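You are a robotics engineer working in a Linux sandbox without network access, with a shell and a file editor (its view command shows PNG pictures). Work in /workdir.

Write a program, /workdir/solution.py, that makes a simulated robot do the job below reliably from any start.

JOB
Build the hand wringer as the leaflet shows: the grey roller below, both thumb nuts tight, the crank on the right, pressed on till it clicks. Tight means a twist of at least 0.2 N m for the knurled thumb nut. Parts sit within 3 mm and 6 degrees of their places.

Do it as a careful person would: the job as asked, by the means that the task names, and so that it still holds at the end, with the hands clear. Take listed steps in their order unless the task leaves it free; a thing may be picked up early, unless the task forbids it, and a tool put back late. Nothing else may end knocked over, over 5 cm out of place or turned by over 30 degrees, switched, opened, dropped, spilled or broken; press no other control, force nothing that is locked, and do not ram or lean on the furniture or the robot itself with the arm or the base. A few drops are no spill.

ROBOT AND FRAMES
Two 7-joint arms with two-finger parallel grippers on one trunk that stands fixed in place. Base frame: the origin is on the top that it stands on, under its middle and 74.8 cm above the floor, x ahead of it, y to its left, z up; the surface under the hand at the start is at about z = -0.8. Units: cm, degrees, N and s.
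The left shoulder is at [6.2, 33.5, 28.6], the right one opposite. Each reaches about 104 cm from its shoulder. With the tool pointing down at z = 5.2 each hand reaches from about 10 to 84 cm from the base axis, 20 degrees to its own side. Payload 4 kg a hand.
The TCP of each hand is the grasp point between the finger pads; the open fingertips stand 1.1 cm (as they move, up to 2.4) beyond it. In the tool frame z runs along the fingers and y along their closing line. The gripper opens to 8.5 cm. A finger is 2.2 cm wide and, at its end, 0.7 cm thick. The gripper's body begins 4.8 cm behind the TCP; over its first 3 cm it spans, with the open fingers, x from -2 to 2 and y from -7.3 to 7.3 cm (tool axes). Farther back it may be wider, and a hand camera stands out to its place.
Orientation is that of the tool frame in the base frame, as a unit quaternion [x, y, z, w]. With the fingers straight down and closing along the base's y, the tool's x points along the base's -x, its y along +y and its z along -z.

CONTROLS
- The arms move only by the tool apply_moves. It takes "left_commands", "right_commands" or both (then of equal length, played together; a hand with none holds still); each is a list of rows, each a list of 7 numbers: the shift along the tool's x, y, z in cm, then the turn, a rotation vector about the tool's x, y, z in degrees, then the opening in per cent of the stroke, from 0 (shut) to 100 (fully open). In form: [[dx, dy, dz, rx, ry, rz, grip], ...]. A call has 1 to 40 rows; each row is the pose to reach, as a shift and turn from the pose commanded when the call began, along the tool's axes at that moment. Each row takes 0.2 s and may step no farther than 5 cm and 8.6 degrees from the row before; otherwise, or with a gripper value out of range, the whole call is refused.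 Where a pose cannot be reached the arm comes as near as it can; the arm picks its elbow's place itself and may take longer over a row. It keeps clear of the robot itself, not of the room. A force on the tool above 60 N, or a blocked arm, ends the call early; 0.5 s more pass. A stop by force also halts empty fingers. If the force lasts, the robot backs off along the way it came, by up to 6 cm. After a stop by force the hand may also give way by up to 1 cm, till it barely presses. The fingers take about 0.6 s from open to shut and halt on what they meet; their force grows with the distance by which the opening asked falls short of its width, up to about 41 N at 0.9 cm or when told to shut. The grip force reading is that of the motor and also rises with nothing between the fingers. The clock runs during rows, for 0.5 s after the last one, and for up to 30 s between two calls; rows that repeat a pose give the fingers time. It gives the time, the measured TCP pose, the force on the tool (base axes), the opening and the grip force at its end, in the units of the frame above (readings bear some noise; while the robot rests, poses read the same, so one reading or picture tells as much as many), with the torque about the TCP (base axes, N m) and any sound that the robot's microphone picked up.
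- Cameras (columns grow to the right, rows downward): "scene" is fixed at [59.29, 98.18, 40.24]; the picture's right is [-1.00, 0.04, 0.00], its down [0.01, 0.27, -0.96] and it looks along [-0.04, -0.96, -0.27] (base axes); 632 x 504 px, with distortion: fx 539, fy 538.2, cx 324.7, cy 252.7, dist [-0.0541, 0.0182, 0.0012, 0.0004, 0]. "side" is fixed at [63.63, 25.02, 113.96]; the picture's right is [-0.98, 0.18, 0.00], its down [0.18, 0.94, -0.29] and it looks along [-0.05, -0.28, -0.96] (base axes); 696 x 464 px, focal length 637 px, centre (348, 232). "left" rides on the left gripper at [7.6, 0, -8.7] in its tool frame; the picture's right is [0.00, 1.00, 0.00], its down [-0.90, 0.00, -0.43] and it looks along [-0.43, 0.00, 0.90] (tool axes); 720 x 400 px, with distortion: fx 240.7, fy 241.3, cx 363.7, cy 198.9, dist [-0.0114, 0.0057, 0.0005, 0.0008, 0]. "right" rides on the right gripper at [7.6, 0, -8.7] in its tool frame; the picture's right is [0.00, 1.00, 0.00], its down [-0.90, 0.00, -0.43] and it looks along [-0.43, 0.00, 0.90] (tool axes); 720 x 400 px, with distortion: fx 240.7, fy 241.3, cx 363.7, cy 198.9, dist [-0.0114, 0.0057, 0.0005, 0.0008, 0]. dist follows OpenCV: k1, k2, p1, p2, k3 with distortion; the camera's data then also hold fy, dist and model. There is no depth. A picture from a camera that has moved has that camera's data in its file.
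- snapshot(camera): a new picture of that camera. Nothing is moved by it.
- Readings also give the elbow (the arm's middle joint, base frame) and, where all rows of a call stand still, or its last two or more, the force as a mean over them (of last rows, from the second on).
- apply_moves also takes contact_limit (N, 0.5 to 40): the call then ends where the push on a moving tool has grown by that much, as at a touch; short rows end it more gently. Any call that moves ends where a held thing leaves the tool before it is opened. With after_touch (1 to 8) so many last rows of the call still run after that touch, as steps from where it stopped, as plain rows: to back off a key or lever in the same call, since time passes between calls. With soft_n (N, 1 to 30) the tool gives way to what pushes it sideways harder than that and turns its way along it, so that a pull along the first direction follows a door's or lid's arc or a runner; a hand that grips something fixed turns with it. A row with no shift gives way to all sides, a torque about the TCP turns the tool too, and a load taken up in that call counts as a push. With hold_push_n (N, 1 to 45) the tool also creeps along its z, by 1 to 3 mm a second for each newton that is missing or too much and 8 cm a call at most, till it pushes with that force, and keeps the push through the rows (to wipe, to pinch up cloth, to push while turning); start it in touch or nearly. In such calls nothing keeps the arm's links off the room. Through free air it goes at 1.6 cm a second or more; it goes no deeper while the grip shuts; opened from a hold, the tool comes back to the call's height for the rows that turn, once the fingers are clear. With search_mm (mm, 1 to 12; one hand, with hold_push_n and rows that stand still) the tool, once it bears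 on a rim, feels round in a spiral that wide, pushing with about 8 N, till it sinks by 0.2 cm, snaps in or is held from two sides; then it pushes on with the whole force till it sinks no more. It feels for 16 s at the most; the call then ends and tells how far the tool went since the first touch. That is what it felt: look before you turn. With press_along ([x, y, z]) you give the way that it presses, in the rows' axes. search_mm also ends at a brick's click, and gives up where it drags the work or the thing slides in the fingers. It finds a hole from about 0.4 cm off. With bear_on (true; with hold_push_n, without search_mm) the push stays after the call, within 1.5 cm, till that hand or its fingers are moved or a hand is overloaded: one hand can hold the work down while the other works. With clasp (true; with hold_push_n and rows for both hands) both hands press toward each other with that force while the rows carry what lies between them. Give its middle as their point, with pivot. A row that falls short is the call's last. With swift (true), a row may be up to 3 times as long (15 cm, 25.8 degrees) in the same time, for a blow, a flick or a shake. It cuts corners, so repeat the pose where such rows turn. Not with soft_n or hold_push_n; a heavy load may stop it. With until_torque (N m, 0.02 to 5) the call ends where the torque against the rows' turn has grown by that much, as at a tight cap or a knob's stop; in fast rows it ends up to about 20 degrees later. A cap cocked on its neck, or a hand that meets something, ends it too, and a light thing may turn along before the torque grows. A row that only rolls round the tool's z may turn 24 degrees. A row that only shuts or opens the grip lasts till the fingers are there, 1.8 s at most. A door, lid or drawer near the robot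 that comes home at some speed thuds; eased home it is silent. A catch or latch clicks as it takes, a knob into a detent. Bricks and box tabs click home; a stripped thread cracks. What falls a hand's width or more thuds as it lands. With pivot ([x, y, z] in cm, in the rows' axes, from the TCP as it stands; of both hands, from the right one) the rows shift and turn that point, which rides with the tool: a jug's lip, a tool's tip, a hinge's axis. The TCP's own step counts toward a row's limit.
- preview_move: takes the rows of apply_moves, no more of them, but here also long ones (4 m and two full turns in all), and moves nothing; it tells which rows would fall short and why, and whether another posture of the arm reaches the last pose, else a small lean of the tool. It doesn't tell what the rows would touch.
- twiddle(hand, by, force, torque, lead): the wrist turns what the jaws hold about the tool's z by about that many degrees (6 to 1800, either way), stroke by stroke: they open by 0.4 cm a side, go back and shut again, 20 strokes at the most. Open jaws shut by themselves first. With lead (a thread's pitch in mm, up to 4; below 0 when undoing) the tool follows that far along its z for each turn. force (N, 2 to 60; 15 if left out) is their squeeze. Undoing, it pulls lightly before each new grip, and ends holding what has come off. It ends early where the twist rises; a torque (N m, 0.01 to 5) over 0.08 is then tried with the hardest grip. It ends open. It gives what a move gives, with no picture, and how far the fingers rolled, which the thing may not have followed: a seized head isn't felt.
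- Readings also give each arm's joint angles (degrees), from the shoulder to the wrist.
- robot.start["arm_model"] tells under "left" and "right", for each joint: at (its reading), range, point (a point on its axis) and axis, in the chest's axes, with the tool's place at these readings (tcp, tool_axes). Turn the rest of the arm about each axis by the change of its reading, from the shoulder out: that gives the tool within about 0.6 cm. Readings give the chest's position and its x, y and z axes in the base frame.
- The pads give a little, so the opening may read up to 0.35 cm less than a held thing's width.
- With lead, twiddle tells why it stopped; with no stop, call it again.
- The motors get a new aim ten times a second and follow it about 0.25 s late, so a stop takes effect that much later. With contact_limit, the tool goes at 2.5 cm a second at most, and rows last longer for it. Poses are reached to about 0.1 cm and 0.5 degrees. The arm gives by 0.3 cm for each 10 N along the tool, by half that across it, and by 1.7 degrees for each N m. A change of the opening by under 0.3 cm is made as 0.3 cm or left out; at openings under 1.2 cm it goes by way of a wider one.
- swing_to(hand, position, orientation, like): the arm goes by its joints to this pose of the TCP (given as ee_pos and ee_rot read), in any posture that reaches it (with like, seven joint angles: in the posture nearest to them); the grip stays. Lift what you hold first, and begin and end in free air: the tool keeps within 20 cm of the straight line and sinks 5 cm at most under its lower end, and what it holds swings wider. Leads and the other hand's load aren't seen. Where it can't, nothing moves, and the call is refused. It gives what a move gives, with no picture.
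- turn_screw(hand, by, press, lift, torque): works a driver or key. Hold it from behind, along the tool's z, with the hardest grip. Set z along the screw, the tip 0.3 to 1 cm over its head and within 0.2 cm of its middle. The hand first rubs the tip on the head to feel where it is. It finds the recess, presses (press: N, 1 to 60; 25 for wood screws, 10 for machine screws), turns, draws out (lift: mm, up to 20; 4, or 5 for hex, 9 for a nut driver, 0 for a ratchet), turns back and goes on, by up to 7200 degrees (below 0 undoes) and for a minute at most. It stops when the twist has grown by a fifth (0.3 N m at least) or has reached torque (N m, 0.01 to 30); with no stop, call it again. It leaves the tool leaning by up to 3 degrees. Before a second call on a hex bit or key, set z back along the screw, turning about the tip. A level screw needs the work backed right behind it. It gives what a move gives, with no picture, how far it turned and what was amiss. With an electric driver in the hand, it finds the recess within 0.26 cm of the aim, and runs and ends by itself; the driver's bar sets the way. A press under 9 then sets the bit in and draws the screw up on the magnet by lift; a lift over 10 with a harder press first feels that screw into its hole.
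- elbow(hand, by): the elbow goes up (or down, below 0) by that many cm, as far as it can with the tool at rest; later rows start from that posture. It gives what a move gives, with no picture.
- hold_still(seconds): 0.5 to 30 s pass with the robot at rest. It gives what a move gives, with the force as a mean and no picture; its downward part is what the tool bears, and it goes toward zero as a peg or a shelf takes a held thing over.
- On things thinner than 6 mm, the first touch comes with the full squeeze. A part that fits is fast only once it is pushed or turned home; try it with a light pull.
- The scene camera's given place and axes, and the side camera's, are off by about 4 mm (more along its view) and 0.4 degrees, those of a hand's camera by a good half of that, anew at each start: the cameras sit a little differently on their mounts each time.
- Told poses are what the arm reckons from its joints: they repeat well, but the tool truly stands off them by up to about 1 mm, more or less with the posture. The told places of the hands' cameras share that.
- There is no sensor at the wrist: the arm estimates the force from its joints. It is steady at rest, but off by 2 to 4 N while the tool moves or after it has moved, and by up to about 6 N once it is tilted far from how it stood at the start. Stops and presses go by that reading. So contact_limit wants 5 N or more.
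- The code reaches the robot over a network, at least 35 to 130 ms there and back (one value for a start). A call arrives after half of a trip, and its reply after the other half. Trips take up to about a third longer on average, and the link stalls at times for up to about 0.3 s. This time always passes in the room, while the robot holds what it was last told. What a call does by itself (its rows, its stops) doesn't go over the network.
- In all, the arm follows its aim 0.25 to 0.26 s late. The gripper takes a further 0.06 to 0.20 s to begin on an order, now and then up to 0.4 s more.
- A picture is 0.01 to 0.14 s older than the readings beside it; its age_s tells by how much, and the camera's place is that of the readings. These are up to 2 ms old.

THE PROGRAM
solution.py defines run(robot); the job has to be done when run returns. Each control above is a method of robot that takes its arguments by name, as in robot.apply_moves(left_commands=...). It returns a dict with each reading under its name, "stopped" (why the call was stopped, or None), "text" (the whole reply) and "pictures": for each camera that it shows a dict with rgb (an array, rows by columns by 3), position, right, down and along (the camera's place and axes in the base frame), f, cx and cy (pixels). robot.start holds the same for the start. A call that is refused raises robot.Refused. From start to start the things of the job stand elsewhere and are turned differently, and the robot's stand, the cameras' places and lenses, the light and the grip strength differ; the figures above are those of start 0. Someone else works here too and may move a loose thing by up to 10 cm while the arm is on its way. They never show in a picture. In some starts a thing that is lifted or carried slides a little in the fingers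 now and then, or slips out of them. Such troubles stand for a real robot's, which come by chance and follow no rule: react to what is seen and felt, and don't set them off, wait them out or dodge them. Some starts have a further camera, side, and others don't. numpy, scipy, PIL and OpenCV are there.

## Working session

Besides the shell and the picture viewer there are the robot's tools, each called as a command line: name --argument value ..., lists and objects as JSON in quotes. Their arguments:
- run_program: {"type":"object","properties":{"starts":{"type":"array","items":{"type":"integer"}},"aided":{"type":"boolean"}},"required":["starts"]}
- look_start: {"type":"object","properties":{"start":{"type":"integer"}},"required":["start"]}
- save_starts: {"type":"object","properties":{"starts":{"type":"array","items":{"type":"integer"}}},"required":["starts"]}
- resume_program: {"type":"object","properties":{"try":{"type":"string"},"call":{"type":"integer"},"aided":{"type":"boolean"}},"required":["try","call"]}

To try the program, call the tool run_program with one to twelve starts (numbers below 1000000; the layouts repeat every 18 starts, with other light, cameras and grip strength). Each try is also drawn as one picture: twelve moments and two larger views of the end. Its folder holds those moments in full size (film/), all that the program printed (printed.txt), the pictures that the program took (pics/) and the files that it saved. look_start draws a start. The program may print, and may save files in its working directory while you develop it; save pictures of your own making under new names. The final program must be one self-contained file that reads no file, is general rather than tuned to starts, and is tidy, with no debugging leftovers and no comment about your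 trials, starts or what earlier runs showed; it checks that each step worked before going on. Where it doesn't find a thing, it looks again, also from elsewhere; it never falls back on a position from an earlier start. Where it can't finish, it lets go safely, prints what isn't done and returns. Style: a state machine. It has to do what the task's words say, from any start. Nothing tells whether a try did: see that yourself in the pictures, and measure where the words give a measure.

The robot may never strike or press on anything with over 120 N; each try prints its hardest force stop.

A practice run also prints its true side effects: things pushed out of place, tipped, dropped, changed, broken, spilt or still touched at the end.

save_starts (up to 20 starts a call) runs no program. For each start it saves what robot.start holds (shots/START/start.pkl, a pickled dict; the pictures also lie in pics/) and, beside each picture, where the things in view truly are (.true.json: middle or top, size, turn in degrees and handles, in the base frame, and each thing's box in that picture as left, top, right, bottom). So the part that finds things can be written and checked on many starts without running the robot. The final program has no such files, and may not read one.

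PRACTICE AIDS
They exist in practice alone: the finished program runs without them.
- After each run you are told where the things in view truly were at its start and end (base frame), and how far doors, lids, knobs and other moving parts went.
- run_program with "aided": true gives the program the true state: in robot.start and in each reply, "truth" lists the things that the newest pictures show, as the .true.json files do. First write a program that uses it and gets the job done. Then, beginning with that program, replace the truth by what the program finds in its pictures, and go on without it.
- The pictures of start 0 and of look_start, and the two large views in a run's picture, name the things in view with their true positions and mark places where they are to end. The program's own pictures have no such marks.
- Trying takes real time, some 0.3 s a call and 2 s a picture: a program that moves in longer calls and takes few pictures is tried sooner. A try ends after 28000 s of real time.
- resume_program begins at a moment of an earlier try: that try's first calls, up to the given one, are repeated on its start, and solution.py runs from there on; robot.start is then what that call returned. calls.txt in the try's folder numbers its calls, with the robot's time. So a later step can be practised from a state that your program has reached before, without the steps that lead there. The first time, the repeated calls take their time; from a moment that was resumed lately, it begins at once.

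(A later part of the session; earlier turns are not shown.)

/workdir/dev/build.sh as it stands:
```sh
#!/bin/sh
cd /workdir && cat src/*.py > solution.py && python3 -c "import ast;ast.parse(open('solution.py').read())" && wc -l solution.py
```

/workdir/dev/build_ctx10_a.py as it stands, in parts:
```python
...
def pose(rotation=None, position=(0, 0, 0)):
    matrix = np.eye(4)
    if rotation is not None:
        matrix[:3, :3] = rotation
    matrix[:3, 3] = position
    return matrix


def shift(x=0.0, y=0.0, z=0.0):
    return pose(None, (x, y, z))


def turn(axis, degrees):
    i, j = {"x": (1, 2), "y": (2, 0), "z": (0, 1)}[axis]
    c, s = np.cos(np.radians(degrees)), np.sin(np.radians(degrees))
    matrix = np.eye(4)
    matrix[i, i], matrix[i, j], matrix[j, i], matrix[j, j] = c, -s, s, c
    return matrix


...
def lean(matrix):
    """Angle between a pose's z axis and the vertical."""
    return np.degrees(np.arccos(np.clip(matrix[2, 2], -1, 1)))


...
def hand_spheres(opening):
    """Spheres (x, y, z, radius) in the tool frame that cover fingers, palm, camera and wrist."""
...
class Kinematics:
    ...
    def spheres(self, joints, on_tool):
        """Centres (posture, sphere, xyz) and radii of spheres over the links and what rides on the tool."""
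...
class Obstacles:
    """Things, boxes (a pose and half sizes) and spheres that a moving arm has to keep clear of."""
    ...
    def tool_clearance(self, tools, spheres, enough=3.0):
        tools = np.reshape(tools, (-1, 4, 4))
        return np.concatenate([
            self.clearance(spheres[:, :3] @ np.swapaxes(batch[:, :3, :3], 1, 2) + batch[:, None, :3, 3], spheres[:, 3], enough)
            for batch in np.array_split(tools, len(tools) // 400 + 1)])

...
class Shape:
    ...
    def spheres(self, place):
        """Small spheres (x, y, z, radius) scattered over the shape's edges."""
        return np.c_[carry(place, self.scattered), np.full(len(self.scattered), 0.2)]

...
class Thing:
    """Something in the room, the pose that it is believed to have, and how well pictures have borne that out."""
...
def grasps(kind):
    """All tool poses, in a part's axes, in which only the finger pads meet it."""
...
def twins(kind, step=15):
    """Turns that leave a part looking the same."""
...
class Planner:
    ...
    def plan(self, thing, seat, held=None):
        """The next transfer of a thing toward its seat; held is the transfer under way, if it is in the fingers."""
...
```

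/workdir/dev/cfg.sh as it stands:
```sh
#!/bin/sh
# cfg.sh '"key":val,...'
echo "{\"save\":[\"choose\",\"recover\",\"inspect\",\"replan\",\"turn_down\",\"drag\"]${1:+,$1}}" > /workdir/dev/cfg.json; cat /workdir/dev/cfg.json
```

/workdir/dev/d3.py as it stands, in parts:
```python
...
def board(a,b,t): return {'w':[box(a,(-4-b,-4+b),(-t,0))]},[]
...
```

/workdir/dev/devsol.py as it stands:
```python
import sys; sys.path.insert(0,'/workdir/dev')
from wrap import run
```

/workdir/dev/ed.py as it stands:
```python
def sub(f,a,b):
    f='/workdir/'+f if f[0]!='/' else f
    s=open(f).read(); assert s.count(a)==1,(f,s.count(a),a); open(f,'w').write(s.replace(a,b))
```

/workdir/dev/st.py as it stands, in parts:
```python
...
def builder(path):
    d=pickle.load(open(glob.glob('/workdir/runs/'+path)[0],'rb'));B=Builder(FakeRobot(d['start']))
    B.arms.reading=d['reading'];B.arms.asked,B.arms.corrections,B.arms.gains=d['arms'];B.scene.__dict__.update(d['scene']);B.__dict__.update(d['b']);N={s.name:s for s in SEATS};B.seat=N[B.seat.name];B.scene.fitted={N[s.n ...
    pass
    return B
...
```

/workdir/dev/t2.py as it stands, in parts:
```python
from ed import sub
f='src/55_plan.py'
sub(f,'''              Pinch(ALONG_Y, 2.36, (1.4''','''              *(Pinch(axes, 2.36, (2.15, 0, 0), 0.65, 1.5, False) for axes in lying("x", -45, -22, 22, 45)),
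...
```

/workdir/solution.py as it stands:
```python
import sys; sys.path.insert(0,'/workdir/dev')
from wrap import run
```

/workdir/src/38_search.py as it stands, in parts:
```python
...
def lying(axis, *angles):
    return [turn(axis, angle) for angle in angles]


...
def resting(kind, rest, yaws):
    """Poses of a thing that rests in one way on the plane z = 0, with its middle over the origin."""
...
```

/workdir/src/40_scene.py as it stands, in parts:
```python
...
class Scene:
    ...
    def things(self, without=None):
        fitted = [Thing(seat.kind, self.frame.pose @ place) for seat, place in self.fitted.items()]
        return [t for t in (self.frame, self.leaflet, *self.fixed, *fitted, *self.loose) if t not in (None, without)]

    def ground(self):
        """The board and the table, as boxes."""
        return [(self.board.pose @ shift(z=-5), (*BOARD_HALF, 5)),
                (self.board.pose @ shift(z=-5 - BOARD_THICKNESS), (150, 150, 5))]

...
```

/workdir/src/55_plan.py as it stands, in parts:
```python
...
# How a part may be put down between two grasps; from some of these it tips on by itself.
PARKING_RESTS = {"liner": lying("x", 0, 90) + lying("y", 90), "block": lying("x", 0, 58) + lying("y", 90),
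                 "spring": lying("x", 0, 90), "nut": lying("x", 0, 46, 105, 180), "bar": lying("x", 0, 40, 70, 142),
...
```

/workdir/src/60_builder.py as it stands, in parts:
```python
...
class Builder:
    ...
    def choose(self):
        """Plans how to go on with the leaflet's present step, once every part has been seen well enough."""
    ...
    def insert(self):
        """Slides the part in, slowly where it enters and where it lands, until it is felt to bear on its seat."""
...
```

```bash
cd /workdir && head -75 runs/067_start253/log.txt | cut -c1-150
```

```text
  [181] choose t=0 cpu=1 
== right pressure block: left cost 3.1 fitting True lean 43>15 w2.3
  [181] approach t=0 cpu=1 
    search block 0.63
  [184] grip t=519 cpu=1 
      #185 apply_moves left {'contact_limit': 8.0} F[-0.5, -2.5, -0.5] M[0.21, 0.07, -0.06] o4.36 p[53.29, 21.49, 3.78] 
  [186] lift t=524 cpu=1 
  [187] carry_over t=525 cpu=1 
    search block 0.47
    search block 0.52
    fit block 0.48 d[0.   0.01 0.01][-0.8  0.2  0.7]
    fit block 0.70 d[ 0.04  0.06 -0.25][-0.6  0.2 -0.1]
    fit frame 0.78 d[-0.01 -0.15 -0.03][0.1 0.  0.1]
  [189] replan t=530 cpu=2 [14.04  0.19  0.74]
  [189] lay_down t=530 cpu=10 [14.04  0.19  0.74]
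      #191 apply_moves left {'contact_limit': 5} F[-0.8, -2.4, -0.1] M[0.22, -0.07, 0.23] o2.28 p[78.17, 10.06, 3.99] stopped in row 2 (left hand): th
  [193] inspect t=550 cpu=10 
    identify block 0.66 at[78.7  8.5  2.2] lean122
  [197] choose t=555 cpu=13 
  [197] drag t=555 cpu=20 
      #199 apply_moves left {'contact_limit': 5} F[-1.7, -2.4, 3.8] M[0.38, -0.07, 0.46] o0.0 p[78.25, 8.52, 6.0] 
      #200 apply_moves left {'contact_limit': 20.0} F[-1.5, -4.5, 5.1] M[0.63, -0.47, 0.11] o0.0 p[80.84, 12.71, 5.98] 
right pressure block: it lay where no hand could take it
  [201] recover t=582 cpu=21 
  [203] inspect t=585 cpu=21 
    identify block 0.65 at[81.3 12.7  2.1] lean126
  [207] choose t=590 cpu=23 
  [207] drag t=590 cpu=31 
      #209 apply_moves left {'contact_limit': 5} F[-0.6, -2.7, 4.9] M[0.34, 0.06, 0.18] o0.0 p[80.98, 13.49, 6.08] 
      #210 apply_moves left {'contact_limit': 20.0} F[-0.4, -4.7, 0.5] M[0.54, -0.21, 0.15] o0.0 p[80.95, 18.54, 5.46] 
right pressure block: it lay where no hand could take it
  [211] recover t=613 cpu=31 
  [213] inspect t=616 cpu=31 
    identify block 0.71 at[80.9 15.   2.1] lean57
  [217] choose t=621 cpu=34 
== right pressure block: right cost 15.7 fitting False lean 40>30 w0.95
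  [217] approach t=621 cpu=42 
    search block 0.73
    fit block 0.76 d[-0.02 -0.16  0.12][-0.2 -0.4 -0.3]
    fit block 0.62 d[-0.02 -0.09  0.06][-0.3 -0.  -0.3]
  [220] grip t=640 cpu=42 
      #221 apply_moves right {'contact_limit': 8.0} F[-0.6, -0.3, -2.7] M[-0.06, -0.41, 0.01] o3.0 p[80.07, 12.9, 4.86] 
  [222] lift t=645 cpu=42 
  [223] carry_over t=646 cpu=42 
    search block 0.79
    search block 0.84
    fit block 0.86 d[-0. -0.  0.][-0.1  0.1  0.1]
    fit block 0.67 d[-0.02 -0.01 -0.04][ 0.   0.1 -0.8]
  [225] set_down t=653 cpu=42 
      #226 apply_moves right {'contact_limit': 5} F[-0.5, -4.2, -1.3] M[0.73, 0.01, 0.06] o0.96 p[31.38, 3.35, 6.43] stopped in row 9 (right hand): th
    search block 0.81
  [229] choose t=659 cpu=42 
== right pressure block: left cost 1.2 fitting True lean 0>0 w2.3
  [229] approach t=659 cpu=43 
    search block 0.80
    fit block 0.79 d[ 0.01  0.01 -0.04][ 0.2 -0.3 -0.2]
    fit block 0.60 d[-0.05  0.02 -0.02][-0.8 -0.8  0.8]
  [232] grip t=668 cpu=43 
      #233 apply_moves left {'contact_limit': 8.0} F[-0.5, -3.2, 0.8] M[0.52, -0.05, 0.21] o4.32 p[30.89, 4.14, 4.91] 
  [234] lift t=673 cpu=43 
  [235] carry_over t=674 cpu=43 
    search block 0.70
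    search block 0.70
    fit block 0.71 d[0.01 0.01 0.01][-0.2 -0.7  0.1]
    fit block 0.43 d[-0.    0.02  0.  ][ 0.1 -1.1 -0.4]
    fit frame 0.78 d[0.03 0.02 0.01][-0.  -0.  -0.1]
  [237] align t=680 cpu=43 [9.15 0.07 0.44]
      #238 apply_moves left {'contact_limit': 8.0} F[-1.9, -4.1, -1.2] M[0.65, -0.38, 0.09] o2.28 p[37.29, 12.07, 18.3] 
    search block 0.70
    search block 0.70
    fit frame 0.79 d[-0.03 -0.    0.01][-0.  -0.   0.1]
  [239] insert t=683 cpu=44 [4.81 0.05 0.21]
      #240 apply_moves left {'contact_limit': 8.0} F[0.7, -1.3, 2.5] M[0.11, 0.07, 0.14] o2.28 p[37.29, 11.98, 13.43] stopped in row 24 (left hand): t
  [240] release t=689 cpu=44 [-0.06  0.07  0.25]
    search block 0.72
```

```bash
cd /workdir/dev && sh cfg.sh; cat > rests.py <<'E'
from st import *
import sys,time
rng=np.random.default_rng(int(sys.argv[1]));runs=sorted(glob.glob('/workdir/runs/04[89]*'))
R={'block':dict(x58=turn('x',58),x90=turn('x',90),x122=turn('x',122),x180=turn('x',180),y60=turn('y',60),y90=turn('y',90),y120=turn('y',120)),
 'liner':dict(x180=turn('x',180),x90=turn('x',90),y90=turn('y',90)),'spring':dict(x90=turn('x',90)),
 'nut':dict(x180=turn('x',180),x46=turn('x',46),x90=turn('x',90)),'bar':dict(x90=turn('x',90),x142=turn('x',142),x180=turn('x',180)),
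 'crank':dict(a=RESTS['crank'][0][0],b=RESTS['crank'][0][1],y_90=turn('y',-90),y55=turn('y',55))}
for kind in sys.argv[3:] or R:
  for name,rest in R[kind].items():
    out=[]
    while len(out)<int(sys.argv[2]):
        fs=[f for f in sorted(glob.glob(rng.choice(runs)+'/st*choose.pkl'))]
        Bs=(builder(f[14:]) for f in fs);B=next((B for B in Bs if B.seat.kind==kind and B.seat not in B.scene.fitted),None)
        if B is None: continue
        S=B.scene;S.loose=[t for t in S.loose if t.kind!=kind]
        while True:
            t=Thing(kind,S.board.pose@shift(*rng.uniform((-30,-12),(30,12)))@turn('z',rng.uniform(0,360))@resting(kind,rest,np.zeros(1))[0])
            if Obstacles(S.things()).tool_clearance(np.eye(4),t.shape.spheres(t.pose))[0]>2.5: break
        S.loose.append(t);t0=time.time();T=B.planner.plan(t,B.seat);out.append(f'{T.cost:.0f}')
    print(kind,name,' '.join(out),flush=True)
E
export OMP_NUM_THREADS=1 OPENBLAS_NUM_THREADS=1; (timeout 570 python3 rests.py 0 3 >/tmp/r0 & timeout 570 python3 rests.py 1 3 >/tmp/r1; wait); paste /tmp/r0 /tmp/r1
```

```text
{"save":["choose","recover","inspect","replan","turn_down","drag"]}
block x58 4 6 4	block x58 5 10 5
block x90 13 10 9	block x90 7 11 8
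block x122 inf inf 12	block x122 12 12 16
block x180 25 26 inf	block x180 inf 25 inf
block y60 10 10 11	block y60 11 11 10
block y90 21 14 13	block y90 15 20 21
block y120 21 21 21	block y120 21 21 21
liner x180 17 19 16	liner x180 21 18 20
liner x90 8 11 6	liner x90 11 13 12
liner y90 24 14 12	liner y90 15 13 20
spring x90 16 16 15	spring x90 15 18 15
nut x180 31 33 34	nut x180 33 31 33
nut x46 11 12 11	nut x46 8 5 11
nut x90 15 15 16	nut x90 16 21 15
bar x90 21 20 21	bar x90 21 21 21
bar x142 39 25 37	bar x142 25 27 37
bar x180 38 40 38	bar x180 38 39 38
crank a 13 10 5	crank a 7 10 5
crank b 4 7 7	crank b 8 3 14
crank y_90 16 7 7	crank y_90 14 18 10
crank y55 inf inf inf	crank y55 inf inf 18
```

```bash
cd /workdir && wc -l solution.py && cat dev/cfg.json && sh dev/build.sh && cp solution.py dev/build_ctx10_b.py && diff dev/build_ctx10_a.py solution.py | head -90; pgrep -af python | head
```

```text
2 solution.py
{"save":["choose","recover","inspect","replan","turn_down","drag"]}
2262 solution.py
850c850
<               "yellow roller": (turn("z", 180), 0)}
---
>               "block": (shift(z=4.95) @ turn("x", 180), 0.02), "yellow roller": (turn("z", 180), 0)}
1056c1056,1058
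<             self.leaflet = fit("leaflet", place, views, [self.frame], LEVEL, reaches=(12, 12, 8, 6, 4, 3))
---
>             guesses = [place @ shift(y=y) @ turn("z", yaw) for y, yaw in lattice(np.linspace(-3, 3, 5), (-6, -3, 0, 3, 6))]
>             self.leaflet = best(*(fit("leaflet", guess, views, [self.frame], LEVEL, reaches=(12, 12, 8, 6, 4, 3))
>                                   for guess in guesses))
1069c1071
<                 if any(thing.overlaps(known) for known in self.things() + sure):
---
>                 if self._is_taken(thing, sure):
1077c1079
<                 if self.missing()[thing.kind] and not any(thing.overlaps(known) for known in self.things()):
---
>                 if self.missing()[thing.kind] and not self._is_taken(thing):
1079a1082,1086
>     def _is_taken(self, thing, others=()):
>         """Whether something else is known to be where a thing is seen; the leaflet's place is known only roughly."""
>         known = self.things(self.leaflet if thing.score > SURE else None)
>         return any(thing.overlaps(other) for other in (*known, *others))
> 
1841,1843c1848,1851
<         steps = np.linspace(-1, 1, 15)
<         seen = search(thing.kind, [self.arms.view(hand)], self.scene.things(thing), [start], lattice(steps, steps, (0,)),
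<                       (0.5, 0.5, 0.05, 2, 2, 10), slack=2)
---
>         views, others, steps = [self.arms.view(hand)], self.scene.things(thing), np.linspace(-1, 1, 15)
>         seen = search(thing.kind, views, others, [start], lattice(steps, steps, (0,)), (0.5, 0.5, 0.05, 2, 2, 10), slack=2)
>         if thing.kind == "block":
>             seen = best(seen, end_for_end(seen, views, others))
1889a1898
>         self._draw_inward()
1892a1902,1915
>     def _draw_inward(self):
>         """Brings a part from near the table's front edge in over the board, low down, as far as the way is free."""
>         hand, part, board = self.transfer.hand, self._held(), self.scene.board.pose
>         inside = BOARD_HALF[1] + carry(inverse(board), part.middle)[1]
>         if inside > 5:
>             return
>         raised = shift(z=2 * BOARD_THICKNESS) @ self.arms.tool(hand)
>         tools = [raised, *line(raised, [shift(*((8 - inside) * board[:3, 1])) @ raised], 1.0)]
>         spheres = np.vstack([hand_spheres(self.arms.opening(hand)), part.shape.spheres(self.in_hand)])
>         gaps = Obstacles(self.scene.things()).tool_clearance(tools + [shift(z=3) @ tool for tool in tools], spheres)
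>         tools = tools[:np.cumprod(gaps.reshape(2, -1).min(axis=0) > 1).sum()]
>         if tools and self.arms.kinematics[hand].follow(self.arms.joints(hand), [*tools, shift(z=5) @ tools[-1]]) is not None:
>             self.arms.play(hand, line(self.arms.tool(hand), [raised, *tools], 1.1))
> 
1924c1947
<     def _measure(self):
---
>     def _measure(self, either_end=False):
1936a1960,1961
>         if either_end:
>             seen = best(seen, end_for_end(seen, views, others))
1950c1975
<         self._measure()
---
>         self._measure(either_end=self.seat.kind == "block")
```

```bash
cd /workdir/dev && cat > t.py <<'E'
from st import *
import collections
# which pinches are usable in each rest on a bare floor
def usable(kind,rest):
    P=resting(kind,rest,np.zeros(1))[0];ground=Obstacles(boxes=[(shift(z=-5),(100,100,5))]);out=collections.defaultdict(list)
    for i,g in enumerate(grasps(kind)):
        for tw in twins(kind,180):
            T=P@tw@g.tool;slant=90+np.degrees(np.arcsin(np.clip(T[2,2],-1,1)))
            sp=hand_spheres(g.pinch.width+FINGER_PLAY);sp[sp[:,2]<-9,3]+=.6
            if slant<63 and ground.tool_clearance(T,sp,.6)[0]>=.18: out[i].append(round(slant))
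    return out
for kind,rests in (('block',dict(x0=np.eye(4),x25=turn('x',25),x58=turn('x',58),x90=turn('x',90),x122=turn('x',122),x180=turn('x',180),y60=turn('y',60),y90=turn('y',90),y120=turn('y',120))),('crank',dict(a=RESTS['crank'][0][0],b=RESTS['crank'][0][1],y_90=turn('y',-90),y55=turn('y',55)))):
    U={n:usable(kind,r) for n,r in rests.items()};G=grasps(kind);idx=lambda i:[p is G[i].pinch for p in PINCHES[kind]].index(True)
    for n,u in U.items():
        print(kind,n,dict(collections.Counter(idx(i) for i in u)),'shared:',{m:(len(set(u)&set(v)),min(max(min(u[i]),min(v[i])) for i in set(u)&set(v))) for m,v in U.items() if m!=n and set(u)&set(v)})
E
python3 t.py; grep -n '"crank": Shape' -A6 ../src/25_parts.py
```

```text
block x0 {0: 16, 1: 16, 2: 16, 3: 16, 4: 16, 5: 16} shared: {'x25': (92, 15), 'x58': (74, 30), 'x90': (16, 45), 'y60': (70, 30), 'y90': (8, 45)}
block x25 {0: 22, 1: 14, 2: 14, 3: 20, 4: 22, 5: 20} shared: {'x0': (92, 15), 'x58': (94, 20), 'x90': (32, 35), 'x122': (6, 50), 'y60': (74, 38), 'y90': (4, 50)}
block x58 {0: 32, 2: 10, 3: 26, 4: 22, 5: 26} shared: {'x0': (74, 30), 'x25': (94, 20), 'x90': (54, 17), 'x122': (16, 32), 'y60': (68, 38)}
block x90 {0: 32, 3: 8, 4: 14, 5: 8, 6: 32} shared: {'x0': (16, 45), 'x25': (32, 35), 'x58': (54, 17), 'x122': (24, 17), 'x180': (8, 45), 'y60': (16, 47), 'y90': (16, 45)}
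block x122 {0: 32} shared: {'x25': (6, 50), 'x58': (16, 32), 'x90': (24, 17), 'x180': (16, 30)}
block x180 {0: 16, 1: 16} shared: {'x90': (8, 45), 'x122': (16, 30), 'y90': (6, 45), 'y120': (16, 30)}
block y60 {1: 32, 2: 26, 3: 26, 4: 6, 5: 26} shared: {'x0': (70, 30), 'x25': (74, 38), 'x58': (68, 38), 'x90': (16, 47), 'y90': (34, 15), 'y120': (16, 30)}
block y90 {1: 28, 2: 12, 6: 32} shared: {'x0': (8, 45), 'x25': (4, 50), 'x90': (16, 45), 'x180': (6, 45), 'y60': (34, 15), 'y120': (22, 15)}
block y120 {1: 32} shared: {'x180': (16, 30), 'y60': (16, 30), 'y90': (22, 15)}
crank a {0: 4, 1: 5, 3: 6, 9: 6} shared: {'y_90': (4, 45)}
crank b {0: 4, 1: 5, 2: 6, 9: 6} shared: {'y_90': (4, 45)}
crank y_90 {0: 16, 1: 16, 2: 12, 3: 12, 4: 11, 5: 13, 6: 13, 7: 11, 8: 13} shared: {'a': (4, 45), 'b': (4, 45)}
crank y55 {4: 6, 5: 14, 6: 14, 7: 6, 8: 16} shared: {}
49:    "crank": Shape({"red": [lathe("x", [(0, 1.17), (2.18, 1.17)], sides=32),
50-                            np.vstack([box((0, 0.77), 0.75, (-0.5,)),
51-                                       lathe("x", [(0, 0.78), (0.77, 0.78)], (0, 0, -5.55), 12)])],
52-                    "wood": [lathe("x", [(0.75, 0.58), (4.2, 0.93), (5.7, 0.8)], (0, 0, -5.55), 16)]},
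53-                   holes=[(lathe("x", [(0, 0.76)]), np.array([-1.0, 0, 0]))], spacing=0.2),
54-    "floor": Shape({"white": [box(90, (-90, -20), (-1.2, -1))]}, spacing=30),
55-    "column": Shape({"white": [lathe("z", [(0, 5.0), (33, 5.0)], sides=12), box(5.6, 5.6, (-1, 0.3))]}, spacing=5),
```

```bash
cd /workdir && python3 - <<'E'
import sys; sys.path.insert(0,'dev')
from ed import sub
sub('src/55_plan.py','"block": lying("x", 0, 58) + lying("y", 90),','"block": lying("x", 0, 58, 122) + lying("y", 90),')
E
cd dev; export OMP_NUM_THREADS=1 OPENBLAS_NUM_THREADS=1; (timeout 570 python3 rests.py 0 5 block >/tmp/r0 & timeout 570 python3 rests.py 1 5 block >/tmp/r1; wait); paste /tmp/r0 /tmp/r1
cat > t.py <<'E'
from st import *
for f in('067_start253/st197_choose.pkl','067_start253/st207_choose.pkl','067_start253/st189_replan.pkl'):
    B=builder(f);print(f,getattr(B,f[19:-4])().__name__,B.transfer.cost,lean(B.transfer.goal))
E
python3 t.py
```

```text
block x58 4 6 4 6 5	block x58 5 10 5 4 5
block x90 12 10 10 10 11	block x90 8 12 11 8 13
block x122 11 12 12 16 15	block x122 17 11 13 12 14
block x180 19 19 19 19 19	block x180 19 19 19 19 20
block y60 11 10 21 11 10	block y60 15 13 10 10 10
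block y90 13 21 13 21 13	block y90 21 20 13 21 14
block y120 24 21 21 22 22	block y120 21 21 22 21 21
067_start253/st197_choose.pkl approach 19.144610413462686 121.99347739073778
067_start253/st207_choose.pkl approach 21.77394583172313 121.99347739073778
067_start253/st189_replan.pkl carry_over 20.77014146710773 122.00158506362882
```

```bash
cd /workdir/dev; echo '{"save":["choose","recover","inspect","replan"],"resume":"/workdir/dev/r253.pkl","stop":8}' > cfg.json; cp devsol.py ../solution.py
```

```text
(no output)
```

resume_program --try "064_start253" --call 181

```text
start 253: the program ran to its end; ended at 767 s after 98 calls; force stops 0; side effects: none; picture: runs/068_start253/film.png
truly, at the start (base frame, cm): bearing liner middle [91.2, 8.2, 0.8], turned 63.0 degrees; pressure block middle [54.9, 27.7, 3.0], turned -19.0 degrees; wringer spring middle [14.7, 11.6, 1.6], turned -163.0 degrees; bearing liner middle [70.9, 10.3, 4.6], turned 175.0 degrees; pressure block middle [14.1, 16.4, 3.0], turned -43.0 degrees; wringer spring middle [26.2, 9.7, 1.6], turned -67.0 degrees; grey roller middle [72.6, 17.8, 2.5], turned 79.0 degrees; yellow roller middle [27.5, 26.8, 2.5], turned 79.0 degrees; top bar middle [69.7, -2.0, 1.7], turned 169.0 degrees; knurled thumb nut middle [53.7, 22.6, 1.4], turned 79.0 degrees; knurled thumb nut middle [46.1, 27.0, 1.4], turned 69.0 degrees; wringer crank middle [12.1, 5.3, 1.6], turned 12.0 degrees; hand wringer leaflet middle [45.9, -16.1, 12.9], turned 167.0 degrees; wringer frame middle [46.9, 9.2, 8.4], turned 169.0 degrees; wringer board middle [47.7, 13.1, 1.1], turned 169.0 degrees
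truly, at the end (base frame, cm): bearing liner middle [37.3, 12.1, 6.8], turned 166.0 degrees; pressure block middle [37.3, 12.1, 11.6], turned -14.0 degrees; wringer spring middle [37.3, 12.2, 13.3], turned 153.0 degrees; bearing liner middle [55.8, 7.6, 6.8], turned -14.0 degrees; pressure block middle [55.7, 7.7, 11.6], turned 166.0 degrees; wringer spring middle [55.8, 7.7, 13.3], turned -145.0 degrees; grey roller middle [46.5, 9.9, 4.5], turned 76.0 degrees; yellow roller middle [45.5, 10.0, 8.5], turned 76.0 degrees; top bar middle [69.7, -2.0, 1.7], turned 169.0 degrees; knurled thumb nut middle [47.8, 18.8, 1.4], turned 80.0 degrees; knurled thumb nut middle [46.1, 27.0, 1.4], turned 69.0 degrees; wringer crank middle [12.0, 5.3, 1.6], turned 12.0 degrees; wringer frame middle [46.5, 9.9, 8.4], turned 166.0 degrees; wringer board middle [47.7, 13.1, 1.1], turned 169.0 degrees; hand wringer leaflet middle [45.9, -16.1, 12.9], turned 167.0 degrees
right pressure block: it slipped out of the fingers
right pressure block: it jams 1.5 cm short of its seat
```

```bash
cd /workdir; grep -vE "^      #|fit frame" runs/068_start253/log.txt | head -60 | cut -c1-100 | tr -s ' ' | tr '\n' ';'; sh dev/cfg.sh; sh dev/build.sh; cp solution.py dev/build_ctx10_b.py
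```

```text
 [181] choose t=0 cpu=1 ;== right pressure block: left cost 3.1 fitting True lean 43>15 w2.3; [181] approach t=0 cpu=1 ; search block 0.67; fit block 0.68 d[0.03 0.03 0.04][-0.7 0.5 0. ]; fit block 0.69 d[-0.07 -0.1 0.01][ 1.1 -0.6 0.8]; [184] grip t=519 cpu=1 ; [186] lift t=523 cpu=1 ; [187] carry_over t=525 cpu=1 ; search block 0.46; search block 0.51; fit block 0.47 d[ 0. 0.01 -0.08][-1.7 0. 0.3]; fit block 0.69 d[ 0.03 0.04 -0.21][-2. 0.8 -0.3]; [189] replan t=530 cpu=2 [14.04 0.32 2.91]; [189] carry_over t=530 cpu=11 ; search block 0.72; search block 0.73; fit block 0.72 d[ 0.03 -0.06 -0.02][ 0.4 -0.2 0.2]; fit block 0.54 d[0.02 0.04 0.01][1.1 0.6 0.4]; [191] set_down t=546 cpu=11 ;right pressure block: it slipped out of the fingers; [192] recover t=548 cpu=11 ; [195] inspect t=551 cpu=11 ; identify block 0.66 at[60.7 20.3 2.2] lean122; [199] choose t=557 cpu=14 ;== right pressure block: left cost 12.9 fitting False lean 17>47 w2.3; [199] approach t=557 cpu=22 ; search block 0.73; fit block 0.72 d[ 0. 0.02 -0.04][-0.2 -0.4 0. ]; fit block 0.51 d[-0.08 -0.1 0.07][-1.3 2.2 1.4]; [201] grip t=570 cpu=22 ; [203] lift t=575 cpu=22 ; [204] carry_over t=577 cpu=22 ; search block 0.72; search block 0.81; fit block 0.82 d[-0. 0. 0.][-0.3 0. -0.1]; fit block 0.45 d[-0.04 -0.02 0.03][0.2 0.4 0.5]; [206] replan t=581 cpu=25 ; [206] carry_over t=581 cpu=34 ; search block 0.82; search block 0.82; fit block 0.82 d[-0. 0. 0.][ 0. 0.1 -0. ]; fit block 0.43 d[0.04 0.01 0.03][ 0.4 -0.7 -0.4]; [208] set_down t=595 cpu=35 ; search block 0.80; [212] choose t=601 cpu=35 ;== right pressure block: left cost 4.7 fitting True lean 13>45 w2.3; [212] approach t=601 cpu=35 ; search block 0.80; fit block 0.81 d[-0. -0.01 -0.09][ 0.2 -0. 0. ]; fit block 0.51 d[ 0.03 0. -0.08][ 0.7 -0.5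 0.3]; [214] grip t=608 cpu=35 ; [216] lift t=613 cpu=35 ; [217] carry_over t=614 cpu=35 ; search block 0.74; search block 0.76; fit block 0.76 d[-0.02 -0.09 -0.02][ 0.1 0. -0.1]; fit block 0.45 d[0.14 0.07 0.04][-0.6 -2.2 1.3]; [219] align t=618 cpu=36 [9.11 0.16 0.28]; search block 0.73;{"save":["choose","recover","inspect","replan","turn_down","drag"]}
2262 solution.py
```

```bash
cd /workdir; wc -l solution.py; grep -E "#19[2-5]" runs/068_start253/log.txt | cut -c1-260; sed -n '/\[219\] align/,/== left spring/p' runs/068_start253/log.txt | grep -v "search block" | head -64 | sed -E "s/apply_moves//; s/M\[[^]]*\]//; s/'press_along': \[[^]]*\]//; s/stopped in row/row/; s/the commanded pose.*one//" | cut -c1-230
```

```text
2262 solution.py
      #192 apply_moves left {'contact_limit': 5} F[-0.7, -2.0, -1.4] M[0.08, -0.09, 0.12] o1.4 p[60.04, 22.3, 4.94] stopped in row 3 (left hand): the force on the tool changed by as much as was asked; the commanded pose now lies on the row's line, as far along
      #193 apply_moves left {'contact_limit': 5} F[-0.8, -3.6, 0.3] M[0.34, -0.19, 0.2] o1.4 p[60.06, 22.33, 4.94] stopped in row 1 (left hand): the force on the tool changed by as much as was asked; the commanded pose now lies on the row's line, as far along 
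  [219] align t=618 cpu=36 [9.11 0.16 0.28]
      #220  left {'contact_limit': 8.0} F[-0.2, -2.1, -1.3]  o2.28 p[37.54, 13.35, 17.74] 
    fit frame 0.76 d[-0.    0.01 -0.07][ 0.  -0.1 -0.1]
  [221] insert t=620 cpu=36 [4.63 0.11 8.13]
      #222  left {'contact_limit': 8.0} F[-0.8, -6.9, -1.0]  o2.28 p[37.72, 13.91, 16.36] row 12 (left hand): the force on the tool changed by as much as was asked; the commanded pose now lies on the row's line, as far along as th
  [222] feel t=623 cpu=36 [3.5  0.11 0.4 ]
      #223  left {'hold_push_n': 8.0, 'search_mm': 4, } F[-0.3, -3.9, 1.3]  o2.28 p[37.63, 13.61, 15.26] the left tool went since the first touch: [-0.07, -0.31, -1.09] | row 1 (left hand): it sank and bears again, or is held from
  [223] insert t=627 cpu=36 [2.41 0.02 0.33]
      #224  left {'contact_limit': 8.0} F[-0.8, -2.2, 0.9]  o2.28 p[37.64, 13.61, 15.25] row 3 (left hand): the force on the tool changed by as much as was asked; the commanded pose now lies on the row's line, as far along as the 
  [224] feel t=628 cpu=36 [2.4  0.01 0.33]
      #225  left {'hold_push_n': 8.0, 'search_mm': 4, } F[0.0, -2.8, 3.0]  o2.28 p[37.66, 13.57, 15.21] the left tool went since the first touch: [0.01, 0.0, -0.05] | row 1 (left hand): it sank and bears again, or is held from two
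  [225] insert t=635 cpu=36 [2.35 0.02 0.43]
      #226  left {'contact_limit': 8.0} F[0.4, -4.6, 2.0]  o2.28 p[37.66, 13.57, 15.19] row 3 (left hand): the force on the tool changed by as much as was asked; the commanded pose now lies on the row's line, as far along as the t
  [226] feel t=636 cpu=36 [2.34 0.01 0.21]
      #227  left {'hold_push_n': 8.0, 'search_mm': 4, } F[0.4, -4.8, 0.3]  o2.28 p[37.65, 13.61, 15.12] the left tool went since the first touch: [-0.01, 0.01, -0.06] | row 1 (left hand): it sank and bears again, or is held from t
  [227] insert t=643 cpu=36 [2.28 0.03 0.68]
      #228  left {'contact_limit': 8.0} F[0.2, -4.4, 1.7]  o2.28 p[37.65, 13.61, 15.11] row 3 (left hand): the force on the tool changed by as much as was asked; the commanded pose now lies on the row's line, as far along as the t
  [228] feel t=644 cpu=36 [2.25 0.03 0.4 ]
      #229  left {'hold_push_n': 8.0, 'search_mm': 4, } F[-1.2, -3.8, 2.2]  o2.28 p[37.67, 13.6, 14.45] the left tool went since the first touch: [0.02, 0.0, -0.64] | row 1 (left hand): it sank and bears again, or is held from two
  [229] insert t=648 cpu=36 [1.62 0.03 0.38]
      #230  left {'contact_limit': 8.0} F[-0.4, -3.0, 1.0]  o2.28 p[37.65, 13.59, 14.3] row 4 (left hand): the force on the tool changed by as much as was asked; the commanded pose now lies on the row's line, as far along as the t
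  [231] feel t=649 cpu=36 [1.45 0.01 0.26]
      #232  left {'hold_push_n': 8.0, 'search_mm': 4, } F[-2.2, -3.4, -0.3]  o2.28 p[37.6, 13.61, 14.27] the left tool went since the first touch: [-0.05, 0.02, -0.02] | row 1 (left hand): it sank and bears again, or is held from 
right pressure block: it jams 1.5 cm short of its seat
  [232] recover t=655 cpu=36 [1.42 0.06 1.23]
  [233] replan t=657 cpu=36 [8.54 0.06 1.23]
  [233] carry_over t=657 cpu=45 
    fit block 0.84 d[-0.02  0.    0.04][0.7 0.1 0.3]
    fit block 0.51 d[-0.02 -0.05  0.08][-0.2  0.1 -0. ]
  [235] set_down t=674 cpu=45 
      #236  left {'contact_limit': 5} F[-1.3, -2.1, 0.5]  o2.28 p[39.16, 25.15, 4.24] row 10 (left hand): the force on the tool changed by as much as was asked; the commanded pose now lies on the row's line, as far along as the to
  [239] choose t=680 cpu=46 
== right pressure block: left cost 3.1 fitting True lean 43>15 w2.3
  [239] approach t=680 cpu=46 
    fit block 0.77 d[-0.09 -0.03 -0.06][ 0.2 -0.7 -0. ]
    fit block 0.55 d[-0.17 -0.04 -0.09][ 0.3 -1.2  0.4]
  [241] grip t=686 cpu=46 
      #242  left {'contact_limit': 8.0} F[-0.1, -3.5, 1.5]  o4.32 p[40.14, 25.45, 3.64] 
  [243] lift t=691 cpu=46 
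  [244] carry_over t=692 cpu=46 
    fit block 0.72 d[ 0.01  0.02 -0.05][ 0.1 -0.   0.1]
    fit block 0.49 d[ 0.01  0.02 -0.05][-0.4  1.2 -0. ]
    fit frame 0.78 d[-0.02 -0.06 -0.01][0.1 0.  0. ]
  [246] align t=697 cpu=46 [8.97 0.1  0.9 ]
      #247  left {'contact_limit': 8.0} F[2.0, -3.7, -1.3]  o2.28 p[37.42, 12.47, 18.25] 
    fit frame 0.72 d[ 0.05 -0.01 -0.03][ 0.1 -0.  -0.1]
  [248] insert t=700 cpu=47 [4.83 0.09 0.83]
      #249  left {'contact_limit': 8.0} F[-0.5, -0.9, 1.3]  o2.28 p[37.39, 12.48, 13.5] row 24 (left hand): the force on the tool changed by as much as was asked; the commanded pose now lies on the row's line, as far along as the 
  [249] release t=706 cpu=47 [0.07 0.04 0.13]
  [252] choose t=708 cpu=47 
  [252] next_step t=708 cpu=47 
  [252] choose t=708 cpu=47 
== left spring: left cost 1.6 fitting True lean 0>0 w1.9
```

```bash
cd /workdir; ls; ls runs | tail -5; wc -l solution.py src/*.py; cmp solution.py dev/build_ctx10_b.py && echo same
```

```text
dev
pics
runs
shots
solution.py
src
start0
tab.py
v
064_start258
064_start266
066_start258
067_start253
068_start253
  2262 solution.py
   100 src/00_head.py
   164 src/10_kin.py
   114 src/20_shapes.py
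    95 src/25_parts.py
   149 src/30_view.py
   202 src/35_fit.py
   147 src/38_search.py
   156 src/40_scene.py
   201 src/50_arms.py
   246 src/55_plan.py
    94 src/58_scout.py
   594 src/60_builder.py
  4524 total
same
```

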